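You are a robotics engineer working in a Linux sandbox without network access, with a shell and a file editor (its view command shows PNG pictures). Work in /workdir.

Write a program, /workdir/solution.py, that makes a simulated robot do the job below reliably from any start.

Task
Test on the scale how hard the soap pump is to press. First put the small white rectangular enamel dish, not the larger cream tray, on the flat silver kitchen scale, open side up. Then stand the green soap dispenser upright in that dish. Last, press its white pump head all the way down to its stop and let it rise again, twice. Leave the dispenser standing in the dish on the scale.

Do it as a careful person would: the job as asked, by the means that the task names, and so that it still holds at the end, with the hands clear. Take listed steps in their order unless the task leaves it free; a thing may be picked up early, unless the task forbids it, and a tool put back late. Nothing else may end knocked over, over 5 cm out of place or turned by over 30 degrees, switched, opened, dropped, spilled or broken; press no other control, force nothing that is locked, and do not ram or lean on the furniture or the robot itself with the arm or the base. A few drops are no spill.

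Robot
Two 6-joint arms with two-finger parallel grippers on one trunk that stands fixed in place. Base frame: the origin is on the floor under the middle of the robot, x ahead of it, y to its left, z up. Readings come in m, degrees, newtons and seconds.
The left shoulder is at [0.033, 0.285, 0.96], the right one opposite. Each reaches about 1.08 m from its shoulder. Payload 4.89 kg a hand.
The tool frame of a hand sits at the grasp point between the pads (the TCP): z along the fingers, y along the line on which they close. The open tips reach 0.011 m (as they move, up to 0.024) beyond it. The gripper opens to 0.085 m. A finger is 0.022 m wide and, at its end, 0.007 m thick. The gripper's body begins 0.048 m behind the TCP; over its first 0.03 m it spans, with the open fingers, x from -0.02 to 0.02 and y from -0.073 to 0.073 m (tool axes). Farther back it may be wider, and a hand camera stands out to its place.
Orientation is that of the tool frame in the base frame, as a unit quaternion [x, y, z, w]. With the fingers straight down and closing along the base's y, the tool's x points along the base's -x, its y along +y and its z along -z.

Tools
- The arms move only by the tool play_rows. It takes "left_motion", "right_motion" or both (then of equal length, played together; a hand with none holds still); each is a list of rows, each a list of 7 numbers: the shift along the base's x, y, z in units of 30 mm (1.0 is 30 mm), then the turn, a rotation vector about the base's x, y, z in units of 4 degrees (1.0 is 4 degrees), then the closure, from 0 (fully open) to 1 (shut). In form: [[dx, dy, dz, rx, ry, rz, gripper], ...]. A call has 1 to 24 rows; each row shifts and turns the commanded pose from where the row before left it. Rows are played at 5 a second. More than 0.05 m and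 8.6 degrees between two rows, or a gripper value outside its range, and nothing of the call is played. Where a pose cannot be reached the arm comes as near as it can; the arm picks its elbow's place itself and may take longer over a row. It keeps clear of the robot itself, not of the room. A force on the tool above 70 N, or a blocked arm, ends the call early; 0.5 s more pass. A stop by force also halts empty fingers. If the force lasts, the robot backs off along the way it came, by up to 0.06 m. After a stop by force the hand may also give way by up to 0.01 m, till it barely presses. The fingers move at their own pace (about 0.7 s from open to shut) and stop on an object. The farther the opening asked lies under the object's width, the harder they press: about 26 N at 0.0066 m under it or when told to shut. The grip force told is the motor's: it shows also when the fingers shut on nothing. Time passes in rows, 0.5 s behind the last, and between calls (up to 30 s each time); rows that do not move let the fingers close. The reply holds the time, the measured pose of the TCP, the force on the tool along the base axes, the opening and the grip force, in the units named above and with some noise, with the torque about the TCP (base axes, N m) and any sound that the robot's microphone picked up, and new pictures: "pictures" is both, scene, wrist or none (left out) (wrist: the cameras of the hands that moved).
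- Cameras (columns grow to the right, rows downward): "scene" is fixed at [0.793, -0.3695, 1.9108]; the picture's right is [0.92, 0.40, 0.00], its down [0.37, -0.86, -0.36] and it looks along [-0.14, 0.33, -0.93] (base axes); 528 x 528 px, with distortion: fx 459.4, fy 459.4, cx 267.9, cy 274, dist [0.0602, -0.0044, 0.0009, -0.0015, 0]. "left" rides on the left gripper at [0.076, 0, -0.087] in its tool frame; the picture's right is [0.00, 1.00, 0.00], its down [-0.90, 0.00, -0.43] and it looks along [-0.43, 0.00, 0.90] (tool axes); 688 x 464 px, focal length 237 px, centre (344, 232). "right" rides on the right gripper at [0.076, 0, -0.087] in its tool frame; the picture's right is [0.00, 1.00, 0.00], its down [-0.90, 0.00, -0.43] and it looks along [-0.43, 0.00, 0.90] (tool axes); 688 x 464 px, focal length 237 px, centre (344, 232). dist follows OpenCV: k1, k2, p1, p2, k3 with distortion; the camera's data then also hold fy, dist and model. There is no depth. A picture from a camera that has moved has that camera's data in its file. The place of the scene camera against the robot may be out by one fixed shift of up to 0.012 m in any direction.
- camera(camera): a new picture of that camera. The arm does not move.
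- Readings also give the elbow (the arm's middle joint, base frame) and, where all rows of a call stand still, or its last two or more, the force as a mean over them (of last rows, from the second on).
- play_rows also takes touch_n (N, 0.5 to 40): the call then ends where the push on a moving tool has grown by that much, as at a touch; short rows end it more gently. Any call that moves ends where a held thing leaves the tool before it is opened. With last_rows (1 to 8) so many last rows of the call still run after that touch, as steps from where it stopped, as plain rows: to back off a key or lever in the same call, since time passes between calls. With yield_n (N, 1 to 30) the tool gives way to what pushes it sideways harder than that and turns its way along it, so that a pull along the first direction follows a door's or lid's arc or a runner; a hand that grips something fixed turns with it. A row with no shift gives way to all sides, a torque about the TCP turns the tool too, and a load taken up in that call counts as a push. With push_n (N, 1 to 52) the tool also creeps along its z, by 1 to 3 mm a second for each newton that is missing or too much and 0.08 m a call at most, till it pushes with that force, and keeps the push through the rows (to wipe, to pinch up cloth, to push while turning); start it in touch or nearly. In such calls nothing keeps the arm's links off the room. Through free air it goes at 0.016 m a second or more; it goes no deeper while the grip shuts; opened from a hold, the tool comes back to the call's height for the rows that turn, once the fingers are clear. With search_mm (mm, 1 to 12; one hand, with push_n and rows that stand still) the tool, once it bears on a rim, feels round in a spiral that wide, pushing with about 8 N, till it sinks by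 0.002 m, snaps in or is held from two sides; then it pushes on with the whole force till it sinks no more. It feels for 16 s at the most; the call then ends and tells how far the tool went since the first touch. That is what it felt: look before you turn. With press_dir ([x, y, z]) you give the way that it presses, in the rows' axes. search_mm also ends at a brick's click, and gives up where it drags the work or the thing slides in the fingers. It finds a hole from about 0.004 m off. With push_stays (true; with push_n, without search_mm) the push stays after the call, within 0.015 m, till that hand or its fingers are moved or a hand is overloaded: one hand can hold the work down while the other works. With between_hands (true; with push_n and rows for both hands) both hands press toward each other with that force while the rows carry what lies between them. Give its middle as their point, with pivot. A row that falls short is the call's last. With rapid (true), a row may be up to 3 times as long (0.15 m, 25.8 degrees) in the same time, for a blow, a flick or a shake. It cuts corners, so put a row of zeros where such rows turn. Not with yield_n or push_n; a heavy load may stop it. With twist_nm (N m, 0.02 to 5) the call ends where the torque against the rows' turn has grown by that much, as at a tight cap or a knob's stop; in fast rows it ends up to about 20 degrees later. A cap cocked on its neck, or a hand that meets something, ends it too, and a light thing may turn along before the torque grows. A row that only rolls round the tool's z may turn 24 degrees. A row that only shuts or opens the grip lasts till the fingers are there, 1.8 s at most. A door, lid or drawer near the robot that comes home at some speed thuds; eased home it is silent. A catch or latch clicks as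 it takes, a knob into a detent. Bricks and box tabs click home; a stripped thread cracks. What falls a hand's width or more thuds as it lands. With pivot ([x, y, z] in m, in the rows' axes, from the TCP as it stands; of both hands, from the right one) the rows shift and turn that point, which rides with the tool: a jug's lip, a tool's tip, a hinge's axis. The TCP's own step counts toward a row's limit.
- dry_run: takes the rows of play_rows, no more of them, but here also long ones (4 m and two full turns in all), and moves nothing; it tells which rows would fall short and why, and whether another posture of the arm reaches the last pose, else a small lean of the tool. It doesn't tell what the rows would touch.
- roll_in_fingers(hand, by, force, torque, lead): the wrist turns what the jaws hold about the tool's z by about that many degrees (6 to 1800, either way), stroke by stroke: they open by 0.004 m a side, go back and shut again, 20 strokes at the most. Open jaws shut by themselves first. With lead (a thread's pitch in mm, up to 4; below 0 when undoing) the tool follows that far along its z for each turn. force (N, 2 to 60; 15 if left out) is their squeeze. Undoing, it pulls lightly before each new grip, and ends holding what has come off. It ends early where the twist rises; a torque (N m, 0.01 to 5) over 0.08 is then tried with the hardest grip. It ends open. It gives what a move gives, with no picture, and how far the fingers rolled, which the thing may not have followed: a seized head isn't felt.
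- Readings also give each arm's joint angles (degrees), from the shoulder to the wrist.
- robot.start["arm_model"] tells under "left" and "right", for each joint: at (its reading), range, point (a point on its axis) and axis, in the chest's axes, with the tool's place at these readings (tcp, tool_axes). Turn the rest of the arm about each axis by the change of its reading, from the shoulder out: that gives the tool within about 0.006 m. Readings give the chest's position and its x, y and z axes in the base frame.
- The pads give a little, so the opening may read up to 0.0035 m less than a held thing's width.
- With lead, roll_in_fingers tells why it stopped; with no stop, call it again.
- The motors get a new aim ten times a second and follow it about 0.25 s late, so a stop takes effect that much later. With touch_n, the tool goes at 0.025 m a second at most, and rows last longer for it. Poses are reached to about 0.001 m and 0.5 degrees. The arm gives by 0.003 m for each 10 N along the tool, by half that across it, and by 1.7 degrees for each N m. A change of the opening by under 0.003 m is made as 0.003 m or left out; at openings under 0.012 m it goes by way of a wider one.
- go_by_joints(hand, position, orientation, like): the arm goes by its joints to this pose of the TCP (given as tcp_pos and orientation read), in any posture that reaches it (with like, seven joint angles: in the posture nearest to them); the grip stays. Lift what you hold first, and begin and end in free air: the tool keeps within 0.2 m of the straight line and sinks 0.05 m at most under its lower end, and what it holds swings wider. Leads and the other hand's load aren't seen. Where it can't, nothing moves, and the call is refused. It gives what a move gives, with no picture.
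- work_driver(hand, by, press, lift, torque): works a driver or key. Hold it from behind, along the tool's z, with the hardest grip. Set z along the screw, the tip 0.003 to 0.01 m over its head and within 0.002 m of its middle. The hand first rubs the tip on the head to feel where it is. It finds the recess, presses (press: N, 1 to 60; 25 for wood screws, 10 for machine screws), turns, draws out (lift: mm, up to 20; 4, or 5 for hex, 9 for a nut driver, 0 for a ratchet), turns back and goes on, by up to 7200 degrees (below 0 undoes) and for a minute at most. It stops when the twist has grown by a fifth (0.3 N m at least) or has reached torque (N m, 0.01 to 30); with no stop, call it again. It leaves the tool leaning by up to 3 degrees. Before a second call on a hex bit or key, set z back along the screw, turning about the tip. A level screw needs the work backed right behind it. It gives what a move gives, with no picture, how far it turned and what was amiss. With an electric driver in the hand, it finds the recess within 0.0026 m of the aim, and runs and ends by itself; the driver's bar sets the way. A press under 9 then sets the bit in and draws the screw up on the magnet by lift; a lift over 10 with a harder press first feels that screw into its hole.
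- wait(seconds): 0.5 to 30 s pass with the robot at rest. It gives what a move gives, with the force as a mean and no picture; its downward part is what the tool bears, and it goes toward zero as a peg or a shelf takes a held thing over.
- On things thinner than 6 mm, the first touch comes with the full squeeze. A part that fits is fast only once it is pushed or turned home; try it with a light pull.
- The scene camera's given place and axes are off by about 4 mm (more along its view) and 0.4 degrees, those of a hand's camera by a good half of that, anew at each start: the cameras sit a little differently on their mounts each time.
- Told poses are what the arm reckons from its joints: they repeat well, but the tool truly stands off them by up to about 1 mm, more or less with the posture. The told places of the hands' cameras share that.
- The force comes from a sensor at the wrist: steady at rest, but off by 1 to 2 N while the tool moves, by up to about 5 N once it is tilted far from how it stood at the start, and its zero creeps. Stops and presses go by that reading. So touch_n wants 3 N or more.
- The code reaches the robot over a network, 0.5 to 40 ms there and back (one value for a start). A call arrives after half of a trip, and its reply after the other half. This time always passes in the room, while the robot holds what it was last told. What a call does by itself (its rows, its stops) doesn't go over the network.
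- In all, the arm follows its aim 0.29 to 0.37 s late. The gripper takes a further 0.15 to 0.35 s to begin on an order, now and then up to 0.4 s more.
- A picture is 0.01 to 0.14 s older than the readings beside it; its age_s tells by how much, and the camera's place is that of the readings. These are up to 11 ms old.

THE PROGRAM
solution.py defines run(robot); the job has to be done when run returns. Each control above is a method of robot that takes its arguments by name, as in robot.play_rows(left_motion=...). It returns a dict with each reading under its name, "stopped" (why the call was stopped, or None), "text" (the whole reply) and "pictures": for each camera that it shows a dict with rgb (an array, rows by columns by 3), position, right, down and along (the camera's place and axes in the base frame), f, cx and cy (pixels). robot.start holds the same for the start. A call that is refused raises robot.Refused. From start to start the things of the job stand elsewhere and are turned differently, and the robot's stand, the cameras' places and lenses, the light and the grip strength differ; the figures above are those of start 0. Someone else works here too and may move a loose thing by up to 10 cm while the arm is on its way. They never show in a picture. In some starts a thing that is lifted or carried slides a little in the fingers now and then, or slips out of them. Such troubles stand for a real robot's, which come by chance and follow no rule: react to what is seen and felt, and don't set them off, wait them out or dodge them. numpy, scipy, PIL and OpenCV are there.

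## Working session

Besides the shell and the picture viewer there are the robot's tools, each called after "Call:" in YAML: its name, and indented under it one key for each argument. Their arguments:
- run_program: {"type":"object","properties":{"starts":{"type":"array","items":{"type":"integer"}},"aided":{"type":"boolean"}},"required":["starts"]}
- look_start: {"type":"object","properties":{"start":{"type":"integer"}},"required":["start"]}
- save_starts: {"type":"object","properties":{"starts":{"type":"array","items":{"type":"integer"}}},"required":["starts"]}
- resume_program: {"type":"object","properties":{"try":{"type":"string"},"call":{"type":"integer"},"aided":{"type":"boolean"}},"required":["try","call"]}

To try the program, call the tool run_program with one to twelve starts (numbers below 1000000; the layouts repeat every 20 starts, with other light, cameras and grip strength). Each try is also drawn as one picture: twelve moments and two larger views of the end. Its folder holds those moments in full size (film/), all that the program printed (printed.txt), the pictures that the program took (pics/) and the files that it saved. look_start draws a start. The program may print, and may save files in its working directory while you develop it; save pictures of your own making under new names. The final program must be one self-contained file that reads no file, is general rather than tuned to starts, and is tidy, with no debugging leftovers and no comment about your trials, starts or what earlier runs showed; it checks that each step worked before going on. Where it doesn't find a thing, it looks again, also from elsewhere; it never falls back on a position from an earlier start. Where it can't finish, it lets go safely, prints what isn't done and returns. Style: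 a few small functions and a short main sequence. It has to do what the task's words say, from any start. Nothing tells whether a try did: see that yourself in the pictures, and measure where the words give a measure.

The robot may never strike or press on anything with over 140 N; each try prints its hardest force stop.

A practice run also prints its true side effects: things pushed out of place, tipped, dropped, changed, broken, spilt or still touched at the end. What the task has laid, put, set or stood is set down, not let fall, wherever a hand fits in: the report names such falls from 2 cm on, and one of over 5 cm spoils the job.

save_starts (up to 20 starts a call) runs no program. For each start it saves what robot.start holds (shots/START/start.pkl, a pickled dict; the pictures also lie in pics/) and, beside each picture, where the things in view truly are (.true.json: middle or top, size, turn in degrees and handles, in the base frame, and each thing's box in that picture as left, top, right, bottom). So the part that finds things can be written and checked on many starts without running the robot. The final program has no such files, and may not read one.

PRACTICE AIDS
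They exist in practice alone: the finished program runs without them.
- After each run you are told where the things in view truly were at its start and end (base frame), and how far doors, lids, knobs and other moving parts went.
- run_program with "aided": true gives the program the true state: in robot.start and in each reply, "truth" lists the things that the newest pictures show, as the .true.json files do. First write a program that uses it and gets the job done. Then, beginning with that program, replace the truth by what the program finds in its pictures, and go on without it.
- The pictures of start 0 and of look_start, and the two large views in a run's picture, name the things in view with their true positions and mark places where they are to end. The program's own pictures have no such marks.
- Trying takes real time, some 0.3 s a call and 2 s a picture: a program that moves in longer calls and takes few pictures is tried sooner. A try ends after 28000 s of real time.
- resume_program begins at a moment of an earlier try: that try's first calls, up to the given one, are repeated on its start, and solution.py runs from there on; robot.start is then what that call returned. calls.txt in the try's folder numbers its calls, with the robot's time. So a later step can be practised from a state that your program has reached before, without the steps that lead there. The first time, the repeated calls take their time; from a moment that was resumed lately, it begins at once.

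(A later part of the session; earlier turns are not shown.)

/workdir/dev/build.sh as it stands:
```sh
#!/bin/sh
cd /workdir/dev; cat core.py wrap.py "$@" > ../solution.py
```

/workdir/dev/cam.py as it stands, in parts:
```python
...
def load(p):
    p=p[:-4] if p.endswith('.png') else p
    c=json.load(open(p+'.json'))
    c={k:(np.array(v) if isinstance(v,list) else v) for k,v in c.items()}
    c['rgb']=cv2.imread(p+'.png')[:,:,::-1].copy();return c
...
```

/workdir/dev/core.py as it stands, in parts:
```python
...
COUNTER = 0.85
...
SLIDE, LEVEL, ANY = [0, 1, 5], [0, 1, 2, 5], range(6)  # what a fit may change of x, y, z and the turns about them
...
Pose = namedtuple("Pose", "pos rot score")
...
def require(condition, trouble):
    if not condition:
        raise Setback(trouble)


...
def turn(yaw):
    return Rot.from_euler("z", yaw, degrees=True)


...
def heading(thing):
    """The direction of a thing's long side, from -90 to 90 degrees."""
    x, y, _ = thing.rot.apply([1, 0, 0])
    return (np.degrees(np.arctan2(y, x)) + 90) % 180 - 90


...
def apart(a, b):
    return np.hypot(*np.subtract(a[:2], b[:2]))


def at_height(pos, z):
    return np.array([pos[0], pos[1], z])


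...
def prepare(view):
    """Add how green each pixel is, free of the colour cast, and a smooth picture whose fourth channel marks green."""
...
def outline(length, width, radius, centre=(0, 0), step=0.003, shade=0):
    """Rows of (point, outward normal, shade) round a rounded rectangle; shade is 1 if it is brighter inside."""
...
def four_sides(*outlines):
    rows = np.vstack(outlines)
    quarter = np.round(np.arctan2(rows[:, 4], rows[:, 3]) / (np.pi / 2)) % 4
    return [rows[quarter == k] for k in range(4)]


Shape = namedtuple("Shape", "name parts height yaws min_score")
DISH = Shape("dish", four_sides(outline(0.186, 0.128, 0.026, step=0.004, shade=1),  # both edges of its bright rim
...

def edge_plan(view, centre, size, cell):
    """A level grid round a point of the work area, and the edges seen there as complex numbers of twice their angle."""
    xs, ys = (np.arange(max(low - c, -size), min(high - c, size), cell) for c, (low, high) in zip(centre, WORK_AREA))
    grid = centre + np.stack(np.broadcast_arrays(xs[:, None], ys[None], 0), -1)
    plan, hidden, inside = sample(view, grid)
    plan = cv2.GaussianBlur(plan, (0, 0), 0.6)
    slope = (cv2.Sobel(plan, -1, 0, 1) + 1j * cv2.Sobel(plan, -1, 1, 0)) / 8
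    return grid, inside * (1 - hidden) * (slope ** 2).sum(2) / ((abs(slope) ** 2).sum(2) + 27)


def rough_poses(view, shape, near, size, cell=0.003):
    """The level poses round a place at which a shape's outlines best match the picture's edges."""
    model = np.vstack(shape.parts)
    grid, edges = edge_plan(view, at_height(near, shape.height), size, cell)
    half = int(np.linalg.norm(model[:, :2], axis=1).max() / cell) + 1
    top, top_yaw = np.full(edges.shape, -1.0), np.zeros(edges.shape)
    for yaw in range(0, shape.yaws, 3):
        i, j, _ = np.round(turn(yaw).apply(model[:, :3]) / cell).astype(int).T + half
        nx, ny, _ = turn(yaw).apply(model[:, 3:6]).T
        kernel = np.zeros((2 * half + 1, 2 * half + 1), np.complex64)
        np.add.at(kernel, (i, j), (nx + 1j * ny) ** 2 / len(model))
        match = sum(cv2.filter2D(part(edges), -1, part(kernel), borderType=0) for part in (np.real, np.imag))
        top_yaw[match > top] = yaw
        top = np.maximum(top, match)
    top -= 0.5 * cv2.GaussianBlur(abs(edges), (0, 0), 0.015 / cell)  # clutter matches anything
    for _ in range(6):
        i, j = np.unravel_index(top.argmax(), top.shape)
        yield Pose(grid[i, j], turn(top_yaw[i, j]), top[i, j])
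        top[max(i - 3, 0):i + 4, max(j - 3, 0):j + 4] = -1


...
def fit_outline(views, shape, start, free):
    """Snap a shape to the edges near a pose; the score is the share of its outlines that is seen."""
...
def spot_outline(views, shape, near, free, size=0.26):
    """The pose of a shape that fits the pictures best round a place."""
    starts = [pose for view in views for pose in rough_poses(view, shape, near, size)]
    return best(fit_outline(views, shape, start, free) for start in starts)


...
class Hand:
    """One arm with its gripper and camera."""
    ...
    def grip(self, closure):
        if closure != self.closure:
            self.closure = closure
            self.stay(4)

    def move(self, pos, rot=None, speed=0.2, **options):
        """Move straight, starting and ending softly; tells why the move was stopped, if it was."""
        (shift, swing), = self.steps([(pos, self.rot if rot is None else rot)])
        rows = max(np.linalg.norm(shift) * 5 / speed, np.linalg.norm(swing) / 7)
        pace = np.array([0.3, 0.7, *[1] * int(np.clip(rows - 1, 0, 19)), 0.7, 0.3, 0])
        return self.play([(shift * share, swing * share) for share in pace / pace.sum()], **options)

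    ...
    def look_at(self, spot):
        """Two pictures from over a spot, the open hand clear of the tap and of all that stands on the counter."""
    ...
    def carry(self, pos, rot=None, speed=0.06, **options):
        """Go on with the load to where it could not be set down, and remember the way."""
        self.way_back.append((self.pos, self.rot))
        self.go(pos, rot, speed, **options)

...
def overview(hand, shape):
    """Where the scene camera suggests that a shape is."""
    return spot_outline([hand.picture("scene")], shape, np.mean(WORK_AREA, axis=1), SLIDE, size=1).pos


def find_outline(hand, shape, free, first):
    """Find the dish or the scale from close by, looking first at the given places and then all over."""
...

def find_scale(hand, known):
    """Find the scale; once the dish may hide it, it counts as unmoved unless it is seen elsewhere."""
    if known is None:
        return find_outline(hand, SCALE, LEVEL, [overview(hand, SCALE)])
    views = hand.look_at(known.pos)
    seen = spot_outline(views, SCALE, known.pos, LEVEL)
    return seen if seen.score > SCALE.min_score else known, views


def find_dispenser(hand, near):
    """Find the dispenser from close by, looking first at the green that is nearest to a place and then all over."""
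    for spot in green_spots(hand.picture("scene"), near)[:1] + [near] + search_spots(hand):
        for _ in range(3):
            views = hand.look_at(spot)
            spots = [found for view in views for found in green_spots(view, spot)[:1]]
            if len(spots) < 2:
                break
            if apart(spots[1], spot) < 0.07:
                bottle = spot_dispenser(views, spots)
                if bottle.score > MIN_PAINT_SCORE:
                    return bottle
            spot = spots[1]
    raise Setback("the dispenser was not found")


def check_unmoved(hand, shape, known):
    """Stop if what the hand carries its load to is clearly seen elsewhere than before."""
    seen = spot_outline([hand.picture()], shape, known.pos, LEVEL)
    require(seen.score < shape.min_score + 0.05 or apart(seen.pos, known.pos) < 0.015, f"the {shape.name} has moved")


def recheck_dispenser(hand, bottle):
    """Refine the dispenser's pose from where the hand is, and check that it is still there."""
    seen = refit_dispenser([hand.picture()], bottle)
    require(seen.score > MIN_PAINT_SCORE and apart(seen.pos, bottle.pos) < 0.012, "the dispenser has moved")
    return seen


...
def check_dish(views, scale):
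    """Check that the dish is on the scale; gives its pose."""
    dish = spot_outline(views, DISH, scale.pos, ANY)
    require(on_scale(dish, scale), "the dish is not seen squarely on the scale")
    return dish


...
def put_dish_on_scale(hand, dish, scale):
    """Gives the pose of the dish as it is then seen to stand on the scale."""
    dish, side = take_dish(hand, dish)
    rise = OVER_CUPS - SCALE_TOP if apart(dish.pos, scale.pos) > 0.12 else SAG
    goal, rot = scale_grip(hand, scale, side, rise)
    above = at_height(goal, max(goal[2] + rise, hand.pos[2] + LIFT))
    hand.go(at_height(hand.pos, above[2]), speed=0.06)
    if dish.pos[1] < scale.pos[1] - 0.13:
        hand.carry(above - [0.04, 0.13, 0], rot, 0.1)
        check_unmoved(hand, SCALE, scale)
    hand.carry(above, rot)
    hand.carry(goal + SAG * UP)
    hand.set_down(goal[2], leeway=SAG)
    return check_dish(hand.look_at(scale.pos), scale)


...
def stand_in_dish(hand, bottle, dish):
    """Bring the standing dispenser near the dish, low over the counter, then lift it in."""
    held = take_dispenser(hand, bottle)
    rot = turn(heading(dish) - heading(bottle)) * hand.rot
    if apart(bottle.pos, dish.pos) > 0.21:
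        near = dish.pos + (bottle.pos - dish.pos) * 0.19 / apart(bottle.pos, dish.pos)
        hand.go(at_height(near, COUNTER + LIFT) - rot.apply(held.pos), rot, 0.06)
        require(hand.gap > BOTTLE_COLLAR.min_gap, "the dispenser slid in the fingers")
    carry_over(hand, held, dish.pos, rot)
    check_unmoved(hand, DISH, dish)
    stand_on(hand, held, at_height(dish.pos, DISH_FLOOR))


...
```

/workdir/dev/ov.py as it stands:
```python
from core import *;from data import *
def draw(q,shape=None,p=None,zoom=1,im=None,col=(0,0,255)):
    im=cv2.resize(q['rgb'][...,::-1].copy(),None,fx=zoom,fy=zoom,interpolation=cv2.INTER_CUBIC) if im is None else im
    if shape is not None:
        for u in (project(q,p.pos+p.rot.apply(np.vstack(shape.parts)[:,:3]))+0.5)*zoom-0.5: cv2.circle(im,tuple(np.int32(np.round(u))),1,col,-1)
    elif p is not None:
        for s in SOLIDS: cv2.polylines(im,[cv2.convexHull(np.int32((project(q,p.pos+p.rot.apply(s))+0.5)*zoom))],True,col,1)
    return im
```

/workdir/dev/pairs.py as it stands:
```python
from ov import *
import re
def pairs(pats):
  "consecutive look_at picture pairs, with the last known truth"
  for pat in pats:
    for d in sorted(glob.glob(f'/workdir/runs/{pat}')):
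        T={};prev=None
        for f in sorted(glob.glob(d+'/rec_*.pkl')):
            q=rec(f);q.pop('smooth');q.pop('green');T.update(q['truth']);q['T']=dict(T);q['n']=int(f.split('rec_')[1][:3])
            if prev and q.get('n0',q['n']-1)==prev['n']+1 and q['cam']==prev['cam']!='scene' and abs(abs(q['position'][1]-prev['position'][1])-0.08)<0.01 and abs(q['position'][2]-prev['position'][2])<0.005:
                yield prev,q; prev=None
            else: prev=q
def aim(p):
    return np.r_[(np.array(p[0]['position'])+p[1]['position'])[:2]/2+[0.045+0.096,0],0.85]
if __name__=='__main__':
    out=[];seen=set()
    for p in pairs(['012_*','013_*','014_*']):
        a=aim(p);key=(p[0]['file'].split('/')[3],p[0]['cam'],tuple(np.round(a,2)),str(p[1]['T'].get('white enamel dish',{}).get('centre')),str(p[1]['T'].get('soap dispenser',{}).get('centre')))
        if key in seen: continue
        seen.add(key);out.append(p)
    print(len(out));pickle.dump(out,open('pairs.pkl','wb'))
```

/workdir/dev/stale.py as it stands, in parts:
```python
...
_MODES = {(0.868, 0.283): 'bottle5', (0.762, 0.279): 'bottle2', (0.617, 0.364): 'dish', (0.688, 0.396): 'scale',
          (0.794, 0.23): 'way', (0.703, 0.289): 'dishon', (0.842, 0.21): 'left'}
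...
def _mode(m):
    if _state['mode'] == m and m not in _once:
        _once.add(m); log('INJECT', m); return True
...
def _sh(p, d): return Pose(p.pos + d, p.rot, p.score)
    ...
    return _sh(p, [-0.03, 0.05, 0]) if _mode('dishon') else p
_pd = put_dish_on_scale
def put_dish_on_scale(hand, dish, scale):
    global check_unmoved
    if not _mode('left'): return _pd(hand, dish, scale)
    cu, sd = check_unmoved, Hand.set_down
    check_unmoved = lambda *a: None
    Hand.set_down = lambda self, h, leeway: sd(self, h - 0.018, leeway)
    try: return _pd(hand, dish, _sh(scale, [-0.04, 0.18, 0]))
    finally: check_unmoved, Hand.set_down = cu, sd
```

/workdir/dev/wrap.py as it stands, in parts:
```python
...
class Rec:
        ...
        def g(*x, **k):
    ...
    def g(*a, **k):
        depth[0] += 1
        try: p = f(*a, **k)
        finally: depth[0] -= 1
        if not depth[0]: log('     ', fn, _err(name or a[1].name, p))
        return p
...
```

View /workdir/dev/a.png

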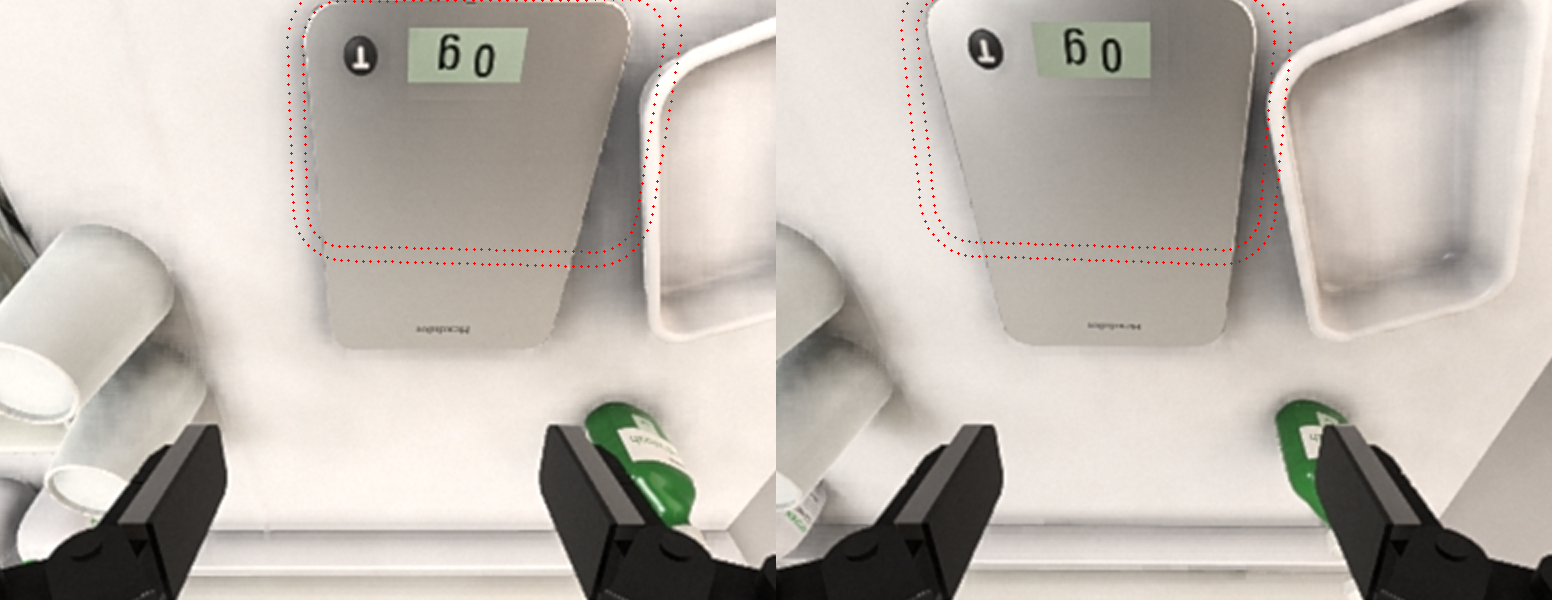

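```bash
cd /workdir/dev; cp core.py core_v6.py; python - <<'E'
s=open('core.py').read()
def rep(a,b):
    global s
    assert s.count(a)==1,(s.count(a),a)
    s=s.replace(a,b)
a=s.index('Shape = namedtuple'); b=s.index('def edge_plan')
s=s[:a]+'''Shape = namedtuple("Shape", "name parts heights yaws min_score")  # heights: above the counter, to search at
DISH = Shape("dish", four_sides(outline(0.186, 0.128, 0.026, step=0.004, shade=1),  # both edges of its bright rim
                                outline(0.171, 0.113, 0.018, step=0.004, shade=-1)), (0.046, 0.06), 180, 0.6)
TRAY = Shape("tray", [outline(0.228, 0.196, 0.027, shade=1)], (0.047,), 180, 0.62)
SCALE = Shape("scale", [outline(0.22, 0.17, 0.02, (-0.018, 0), 0.005),  # body, display, tare button
                        outline(0.024, 0.06, 0.001, (-0.104, 0), 0.002),
                        outline(0.018, 0.018, 0.009, (-0.104, -0.055), 0.001, shade=-1)], (0.018,), 360, 0.62)


'''+s[b:]
rep('''def rough_poses(view, shape, near, size, cell=0.003):
    """The level poses round a place at''','''def rough_poses(view, shape, centre, size, cell=0.003):
    """The level poses round a point at''')
rep("edge_plan(view, at_height(near, shape.height), size, cell)","edge_plan(view, centre, size, cell)")
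rep('''    starts = [pose for view in views for pose in rough_poses(view, shape, near, size)]
''','''    centres = [at_height(near, COUNTER + height) for height in shape.heights]
    starts = [pose for view, centre in product(views, centres) for pose in rough_poses(view, shape, centre, size)]
''')
a=s.index('def find_scale'); b=s.index('def find_dispenser')
s=s[:a]+'''def find_scale(hand, known):
    """Find the scale; if it was seen before and is now seen nowhere, the dish is taken to be hiding it."""
    try:
        return find_outline(hand, SCALE, LEVEL, ([known.pos] if known else []) + [overview(hand, SCALE)])
    except Setback:
        if not known:
            raise
        return known, hand.look_at(known.pos)


'''+s[b:]
a=s.index('def check_unmoved'); b=s.index('def recheck_dispenser')
s=s[:a]+s[b:]
rep('''    """Check that the dish is on the scale; gives its pose."""
    dish = spot_outline(views, DISH, scale.pos, ANY)
''','''    """Check that the scale is still in its place and the dish on it; gives the dish's pose."""
    seen, dish = fit_outline(views, SCALE, scale, LEVEL), spot_outline(views, DISH, scale.pos, ANY)
    require(seen.score > 0.7 * SCALE.min_score and apart(seen.pos, scale.pos) < 0.02, "the scale is not seen in its place")
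''')
rep('''    if dish.pos[1] < scale.pos[1] - 0.13:
        hand.carry(above - [0.04, 0.13, 0], rot, 0.1)
        check_unmoved(hand, SCALE, scale)
    hand.carry(above, rot)
''','''    hand.carry(above, rot, 0.1)
''')
rep('''    check_unmoved(hand, DISH, dish)
''','')
rep('"the scale is not seen in its place"','"the scale seems to have moved"')
open('core.py','w').write(s)
E
awk 'length>120 {print FNR": "length}' core.py
cat > t21.py <<'E'
from pairs import *
from multiprocessing import Pool
cv2.setNumThreads(1)
P=[p for p in pairs(['030_*','032_*','014_*']) if p[1]['T']['white enamel dish']['centre'][2]>0.888 and apart(aim(p),p[1]['T']['white enamel dish']['centre'])<0.06]
def one(p):
    v=[prepare(x) for x in p];T=p[1]['T'];c=np.array(T['kitchen scale pan']['top']);o=[]
    for d in ([0.003,-0.004,0.002],[0.03,0,0],[0,0.03,0],[0,-0.06,0],[-0.04,0.04,0],[0.06,-0.04,0]):
        k=Pose(c+d,turn(0),1);s=fit_outline(v,SCALE,k,LEVEL);o.append(s.score*(apart(s.pos,k.pos)<0.02))
    return o
with Pool() as pool: R=np.array(pool.map(one,P))
print(len(R),'true',np.sort(R[:,0])[:8].round(2),'false max',R[:,1:].max(0).round(2))
E
python t21.py; python bench.py
```

```text
67 true [0.   0.   0.   0.39 0.39 0.4  0.4  0.4 ] false max [0.48 0.48 0.39 0.36 0.43]
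plain 52 right 52 [0.71 0.75 0.78 0.83] maxerr 4.9 tilt 1.3 wrong 0 []
bottle 23 right 23 [0.69 0.7  0.73 0.79] maxerr 4.7 tilt 1.3 wrong 0 []
far 61 right 8 [0.55 0.56 0.66 0.84] maxerr 5.7 tilt 2.0 wrong 53 [0.42 0.43 0.43 0.44 0.44]
time 1.9881060912328608
[np.float64(0.44), np.float64(0.44), np.float64(0.43), np.float64(0.69), np.float64(0.69), np.float64(0.7)]
```

```bash
cd /workdir/dev; cat > t21.py <<'E'
from pairs import *
from multiprocessing import Pool
cv2.setNumThreads(1)
P=[p for p in pairs(['030_*','032_*','014_*']) if p[1]['T']['white enamel dish']['centre'][2]>0.888 and apart(aim(p),p[1]['T']['white enamel dish']['centre'])<0.06]
def one(p):
    v=[prepare(x) for x in p];T=p[1]['T'];c=np.array(T['kitchen scale pan']['top'])
    k=Pose(c+[0.003,-0.004,0.002],turn(0),1);s=fit_outline(v,SCALE,k,LEVEL);g=spot_outline(v,SCALE,c,LEVEL)
    return s.score,g.score,p[0]['file'][14:40],(s.pos-c).round(3),(g.pos-c).round(3),round(heading(g))
with Pool() as pool: R=pool.map(one,P)
for r in sorted(R,key=lambda r:r[0])[:12]: print(round(r[0],2),round(r[1],2),*r[2:])
print(np.sort([r[1] for r in R])[:10].round(2))
E
python t21.py
```

```text
0.0 0.38 032_start63/rec_040_right. [ 0.001 -0.001 -0.005] [ 0.069 -0.048 -0.006] 0
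0.0 0.46 032_start63/rec_073_left.p [-0.002 -0.    -0.006] [ 0.099 -0.037 -0.004] 0
0.0 0.44 032_start63/rec_099_left.p [-0.002  0.    -0.006] [ 0.098 -0.034  0.001] -2
0.39 0.74 030_start290/rec_093_left. [ 0.007  0.001 -0.004] [-0.001  0.001 -0.004] 0
0.39 0.77 030_start258/rec_036_right [ 0.007  0.002 -0.003] [-0.002  0.002 -0.002] 0
0.4 0.73 030_start290/rec_066_left. [ 0.007  0.001 -0.004] [-0.001  0.002 -0.004] 0
0.4 0.78 030_start258/rec_093_left. [ 0.004  0.003 -0.003] [-0.005  0.003 -0.003] 0
0.4 0.77 032_start65/rec_132_left.p [ 0.005 -0.002 -0.002] [-0.003 -0.003 -0.001] 0
0.41 0.75 032_start65/rec_107_left.p [ 0.005 -0.002 -0.002] [-0.003 -0.002 -0.002] 0
0.41 0.75 030_start272/rec_139_left. [ 0.004 -0.006 -0.003] [-0.004 -0.005 -0.003] -1
0.43 0.78 030_start258/rec_068_left. [ 0.004  0.003 -0.002] [-0.005  0.003 -0.002] 0
0.43 0.76 030_start272/rec_077_right [ 0.009  0.    -0.007] [ 0.     0.    -0.005] 0
[0.38 0.44 0.46 0.63 0.63 0.66 0.7  0.71 0.71 0.71]
```

```bash
cd /workdir/dev; python - <<'E'
s=open('core.py').read()
def rep(a,b):
    global s
    assert s.count(a)==1,(s.count(a),a)
    s=s.replace(a,b)
rep("fit_outline(views, SCALE, scale, LEVEL), spot","spot_outline(views, SCALE, scale.pos, LEVEL), spot")
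rep("seen.score > 0.7 * SCALE.min_score","seen.score > 0.8 * SCALE.min_score")
open('core.py','w').write(s)
t=open('stale.py').read()
t=t[:t.index('_pd = put_dish')]+'''_pd = put_dish_on_scale
def put_dish_on_scale(hand, dish, scale):
    if not _mode('left'): return _pd(hand, dish, scale)
    sd = Hand.set_down
    Hand.set_down = lambda self, h, leeway: sd(self, h - 0.018, leeway)
    try: return _pd(hand, dish, _sh(scale, [-0.04, 0.18, 0]))
    finally: Hand.set_down = sd
_sd = Hand.set_down
def _set_down(self, h, leeway):
    if _mode('drop' + self.load.name):
        self.move(at_height(self.pos, h + 0.055)); self.grip(self.load.loose); self.grip(1.0)
    return _sd(self, h, leeway)
Hand.set_down = _set_down
_MODES.update({(0.77, 0.28): 'dropdish', (0.857, 0.246): 'dropdispenser'})
'''
open('stale.py','w').write(t)
E
./build.sh stale.py
```

```text
(no output)
```

Call:
run_program:
  starts: [63,68,69,70]
  aided: true

```text
start 63: the program ran to its end; ended at 1133 s after 737 calls; force stops 0; side effects: none; picture: runs/033_start63/film.png
truly, at the start (base frame, m): white enamel dish middle [0.72, -0.293, 0.883], turned -91.0 degrees; kitchen scale pan top [0.648, 0.13, 0.868], turned -90.0 degrees; soap dispenser middle [0.688, 0.396, 0.918], turned -57.0 degrees; soap dispenser pump middle [0.683, 0.404, 1.008], slid to -0.0 (shut 0.0, open 0.013); glass tumbler middle [0.546, -0.218, 0.901], turned -90.0 degrees
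truly, at the end (base frame, m): white enamel dish middle [0.71, 0.086, 0.891], turned -90.0 degrees; kitchen scale pan top [0.648, 0.13, 0.868], turned -90.0 degrees; soap dispenser middle [0.709, 0.094, 0.94], turned -6.0 degrees; soap dispenser pump middle [0.699, 0.095, 1.03], slid to -0.0 (shut 0.0, open 0.013); glass tumbler middle [0.553, -0.304, 0.901], turned -90.0 degrees; glass tumbler middle [0.546, -0.218, 0.901], turned -90.0 degrees; tap spout middle [0.81, -0.526, 1.194], turned to 0.0 degrees (shut 0.0, open -55.0)
truly, parts that move: soap dispenser pump slides from 0 (shut) to 13 (open) mm: -0 at the start, -0 to -0 on the way, -0 at the end; tap spout turns from 0 (shut) to -55 (open) degrees: 0 at the start, 0 to 0 on the way, 0 at the end; kitchen scale tare button slides from 0 (shut) to 2 (open) mm: -0 at the start, -0 to -0 on the way, -0 at the end; top linen unit drawer slides from 0 (shut) to 495 (open) mm: 0 at the start, 0 to 0 on the way, 0 at the end; water heat dial turns from 0 (shut) to 120 (open) degrees: 0 at the start, 0 to 0 on the way, 0 at the end; blue spray trigger turns from 0 (shut) to 20 (open) degrees: -0 at the start, -0 to -0 on the way, -0 at the end; green spray trigger turns from 0 (shut) to 20 (open) degrees: -0 at the start, -0 to -0 on the way, -0 at the end; tap lever turns from 0 (shut) to 50 (open) degrees: 0 at the start, 0 to 0 on the way, 0 at the end
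Setback in putting the dish on the scale: the scale seems to have moved.
Setback in standing the dispenser in the dish: the scale seems to have moved.
Setback in standing the dispenser in the dish: the scale seems to have moved.
Setback in standing the dispenser in the dish: the scale seems to have moved.
Setback in standing the dispenser in the dish: the scale seems to have moved.
Setback in standing the dispenser in the dish: the scale seems to have moved.
Setback in standing the dispenser in the dish: the scale seems to have moved.
Setback in standing the dispenser in the dish: the scale seems to have moved.
Setback in standing the dispenser in the dish: the scale seems to have moved.
Setback in standing the dispenser in the dish: the scale seems to have moved.
Setback in standing the dispenser in the dish: the scale seems to have moved.
Setback in standing the dispenser in the dish: the scale seems to have moved.
Setback in standing the dispenser in the dish: the scale seems to have moved.
Setback in standing the dispenser in the dish: the scale seems to have moved.
Not done: standing the dispenser in the dish, and all that follows it.

start 68: the program ran to its end; ended at 281 s after 132 calls; force stops 0; side effects: none; picture: runs/033_start68/film.png
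truly, at the start (base frame, m): white enamel dish middle [0.72, -0.393, 0.883], turned -91.0 degrees; kitchen scale pan top [0.648, 0.03, 0.868], turned -90.0 degrees; soap dispenser middle [0.842, 0.21, 0.918], turned -122.0 degrees; soap dispenser pump middle [0.847, 0.218, 1.008], slid to -0.0 (shut 0.0, open 0.013); kitchen scale tare button middle [0.544, -0.025, 0.869], slid to -0.0 (shut 0.0, open 0.002); kitchen scale middle [0.63, 0.03, 0.859], turned -90.0 degrees
truly, at the end (base frame, m): white enamel dish middle [0.651, 0.026, 0.891], turned -90.0 degrees; kitchen scale pan top [0.648, 0.03, 0.868], turned -90.0 degrees; soap dispenser middle [0.655, 0.03, 0.94], turned -173.0 degrees; soap dispenser pump middle [0.664, 0.031, 1.03], slid to -0.0 (shut 0.0, open 0.013); glass tumbler middle [0.553, -0.404, 0.901], turned -90.0 degrees; glass tumbler middle [0.546, -0.318, 0.901], turned -90.0 degrees
truly, parts that move: soap dispenser pump slides from 0 (shut) to 13 (open) mm: -0 at the start, -0 to 13 on the way, -0 at the end; kitchen scale tare button slides from 0 (shut) to 2 (open) mm: -0 at the start, -0 to -0 on the way, -0 at the end; top linen unit drawer slides from 0 (shut) to 495 (open) mm: 0 at the start, 0 to 0 on the way, 0 at the end; blue spray trigger turns from 0 (shut) to 20 (open) degrees: -0 at the start, -0 to -0 on the way, -0 at the end; tap spout turns from 0 (shut) to -55 (open) degrees: 0 at the start, 0 to 0 on the way, 0 at the end; tap lever turns from 0 (shut) to 50 (open) degrees: 0 at the start, 0 to 0 on the way, 0 at the end; water heat dial turns from 0 (shut) to 120 (open) degrees: 0 at the start, 0 to 0 on the way, 0 at the end; rinse water key slides from 0 (shut) to 3 (open) mm: -0 at the start, -0 to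 -0 on the way, -0 at the end
Setback in putting the dish on the scale: the scale seems to have moved.
Done. The pump reached its stop at no more than 16 N.

start 69: the program ran to its end; ended at 264 s after 159 calls; force stops 0; side effects: white enamel dish was let fall 4 cm into its place; picture: runs/033_start69/film.png
truly, at the start (base frame, m): white enamel dish middle [0.77, -0.343, 0.883], turned -91.0 degrees; kitchen scale pan top [0.698, 0.08, 0.868], turned -90.0 degrees; soap dispenser middle [0.77, 0.28, 0.918], turned -158.0 degrees; soap dispenser pump middle [0.779, 0.283, 1.008], slid to -0.0 (shut 0.0, open 0.013)
truly, at the end (base frame, m): white enamel dish middle [0.7, 0.079, 0.891], turned -90.0 degrees; kitchen scale pan top [0.698, 0.08, 0.868], turned -90.0 degrees; soap dispenser middle [0.7, 0.081, 0.94], turned -175.0 degrees; soap dispenser pump middle [0.709, 0.082, 1.03], slid to -0.0 (shut 0.0, open 0.013); glass tumbler middle [0.602, -0.354, 0.901], turned -90.0 degrees; glass tumbler middle [0.596, -0.268, 0.901], turned -90.0 degrees
truly, parts that move: soap dispenser pump slides from 0 (shut) to 13 (open) mm: -0 at the start, -0 to 13 on the way, -0 at the end; kitchen scale tare button slides from 0 (shut) to 2 (open) mm: -0 at the start, -0 to -0 on the way, -0 at the end; top linen unit drawer slides from 0 (shut) to 495 (open) mm: 0 at the start, 0 to 0 on the way, 0 at the end; blue spray trigger turns from 0 (shut) to 20 (open) degrees: -0 at the start, -0 to -0 on the way, -0 at the end; green spray trigger turns from 0 (shut) to 20 (open) degrees: -0 at the start, -0 to -0 on the way, -0 at the end; tap spout turns from 0 (shut) to -55 (open) degrees: 0 at the start, 0 to 0 on the way, 0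 at the end; tap lever turns from 0 (shut) to 50 (open) degrees: 0 at the start, 0 to 0 on the way, 0 at the end; water heat dial turns from 0 (shut) to 120 (open) degrees: 0 at the start, 0 to 0 on the way, 0 at the end
Setback in putting the dish on the scale: the dish slipped out of the fingers.
Done. The pump reached its stop at no more than 20 N.

start 70: the program ran to its end; ended at 189 s after 91 calls; force stops 0; side effects: hand soap was dropped, not set down; soap dispenser was let fall 5 cm into its place; picture: runs/033_start70/film.png
truly, at the start (base frame, m): white enamel dish middle [0.77, -0.293, 0.883], turned -91.0 degrees; kitchen scale pan top [0.698, 0.13, 0.868], turned -90.0 degrees; soap dispenser middle [0.857, 0.246, 0.918], turned 36.0 degrees; soap dispenser pump middle [0.849, 0.24, 1.008], slid to -0.0 (shut 0.0, open 0.013); glass tumbler middle [0.596, -0.218, 0.901], turned -90.0 degrees; glass tumbler middle [0.602, -0.304, 0.901], turned -90.0 degrees; tall white cup middle [0.736, -0.115, 0.909], turned -90.0 degrees; wire draining rack middle [0.723, -0.27, 0.853], turned -90.0 degrees; kitchen scale tare button middle [0.594, 0.075, 0.869], slid to -0.0 (shut 0.0, open 0.002); cream enamel tray middle [0.767, -0.268, 0.877], turned -89.0 degrees
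truly, at the end (base frame, m): white enamel dish middle [0.698, 0.131, 0.891], turned -91.0 degrees; kitchen scale pan top [0.698, 0.13, 0.868], turned -90.0 degrees; soap dispenser middle [0.689, 0.138, 0.94], turned 9.0 degrees; soap dispenser pump middle [0.679, 0.137, 1.03], slid to -0.0 (shut 0.0, open 0.013); glass tumbler middle [0.602, -0.304, 0.901], turned -90.0 degrees; glass tumbler middle [0.596, -0.218, 0.901], turned -90.0 degrees
truly, parts that move: soap dispenser pump slides from 0 (shut) to 13 (open) mm: -0 at the start, -0 to 13 on the way, -0 at the end; kitchen scale tare button slides from 0 (shut) to 2 (open) mm: -0 at the start, -0 to -0 on the way, -0 at the end; top linen unit drawer slides from 0 (shut) to 495 (open) mm: 0 at the start, 0 to 0 on the way, 0 at the end; blue spray trigger turns from 0 (shut) to 20 (open) degrees: -0 at the start, -0 to -0 on the way, -0 at the end; tap spout turns from 0 (shut) to -55 (open) degrees: 0 at the start, 0 to 0 on the way, 0 at the end; tap lever turns from 0 (shut) to 50 (open) degrees: 0 at the start, 0 to 0 on the way, 0 at the end; water heat dial turns from 0 (shut) to 120 (open) degrees: 0 at the start, 0 to 0 on the way, 0 at the end; rinse water key slides from 0 (shut) to 3 (open) mm: -0 at the start, -0 to -0 on the way, -0 at the end
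Done. The pump reached its stop at no more than 16 N.
```

```bash
cd /workdir/dev; grep -c "g 0.003" ../runs/033_start69/log.txt; grep -c dry ../runs/033_start69/log.txt; grep "outline scale" ../runs/033_start63/log.txt | head -14 | cut -c1-100; cat > t22.py <<'E'
from pairs import *
ims=[]
for p in pairs(['033_start63']):
    if p[1]['T']['white enamel dish']['centre'][2]>0.888 and apart(aim(p),[0.648,0.13])<0.08:
        v=[prepare(x) for x in p];k=Pose(np.array([0.648,0.13,0.868]),turn(0),1);s=fit_outline(v,SCALE,k,LEVEL);g=spot_outline(v,SCALE,k.pos,LEVEL)
        print(p[0]['n'],aim(p).round(3),s.pos.round(3),round(s.score,2),g.pos.round(3),round(g.score,2))
        ims.append(draw(v[0],SCALE,s)[:350])
        if len(ims)==4: break
cv2.imwrite('a.png',np.vstack([np.hstack(ims[:2]),np.hstack(ims[2:])]))
E
python t22.py
```

```text
12
3
      spot_outline scale [645, 132, 868] h-1 t0 s0.74 ERR [-3, 2, 0] y-1 ttNone
      spot_outline scale [649, 128, 865] h0 t0 s0.85 ERR [1, -2, -3] y0 ttNone
      spot_outline scale [756, 241, 869] h81 t0 s0.37 ERR [108, 111, 1] y81 ttNone
      spot_outline scale [722, -282, 868] h-1 t0 s0.46 ERR [74, -412, 0] y-1 ttNone
      spot_outline scale [774, 245, 870] h72 t0 s0.36 ERR [126, 115, 2] y72 ttNone
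      spot_outline scale [734, -287, 864] h0 t0 s0.51 ERR [86, -417, -4] y0 ttNone
      spot_outline scale [695, -255, 870] h89 t0 s0.48 ERR [47, -385, 2] y89 ttNone
      spot_outline scale [695, -262, 890] h0 t0 s0.43 ERR [47, -392, 22] y0 ttNone
      spot_outline scale [377, -281, 855] h-6 t0 s0.45 ERR [-271, -411, -13] y-6 ttNone
      spot_outline scale [747, -254, 876] h1 t0 s0.42 ERR [99, -384, 8] y1 ttNone
      spot_outline scale [568, -53, 874] h77 t0 s0.44 ERR [-80, -183, 6] y77 ttNone
      spot_outline scale [889, 92, 874] h1 t0 s0.40 ERR [241, -38, 6] y1 ttNone
      spot_outline scale [748, 97, 868] h-2 t0 s0.47 ERR [100, -33, 0] y-2 ttNone
      spot_outline scale [723, -281, 868] h-2 t0 s0.47 ERR [75, -411, 0] y-2 ttNone
37 [0.709 0.088 0.85 ] [0.649 0.129 0.864] 0.0 [0.756 0.241 0.869] 0.37
43 [0.709 0.089 0.85 ] [0.649 0.129 0.864] 0.0 [0.752 0.238 0.87 ] 0.36
68 [0.6  0.08 0.85] [0.649 0.129 0.864] 0.73 [0.619 0.165 0.868] 0.46
76 [0.71  0.088 0.85 ] [0.649 0.129 0.863] 0.17 [0.767 0.245 0.87 ] 0.36
```

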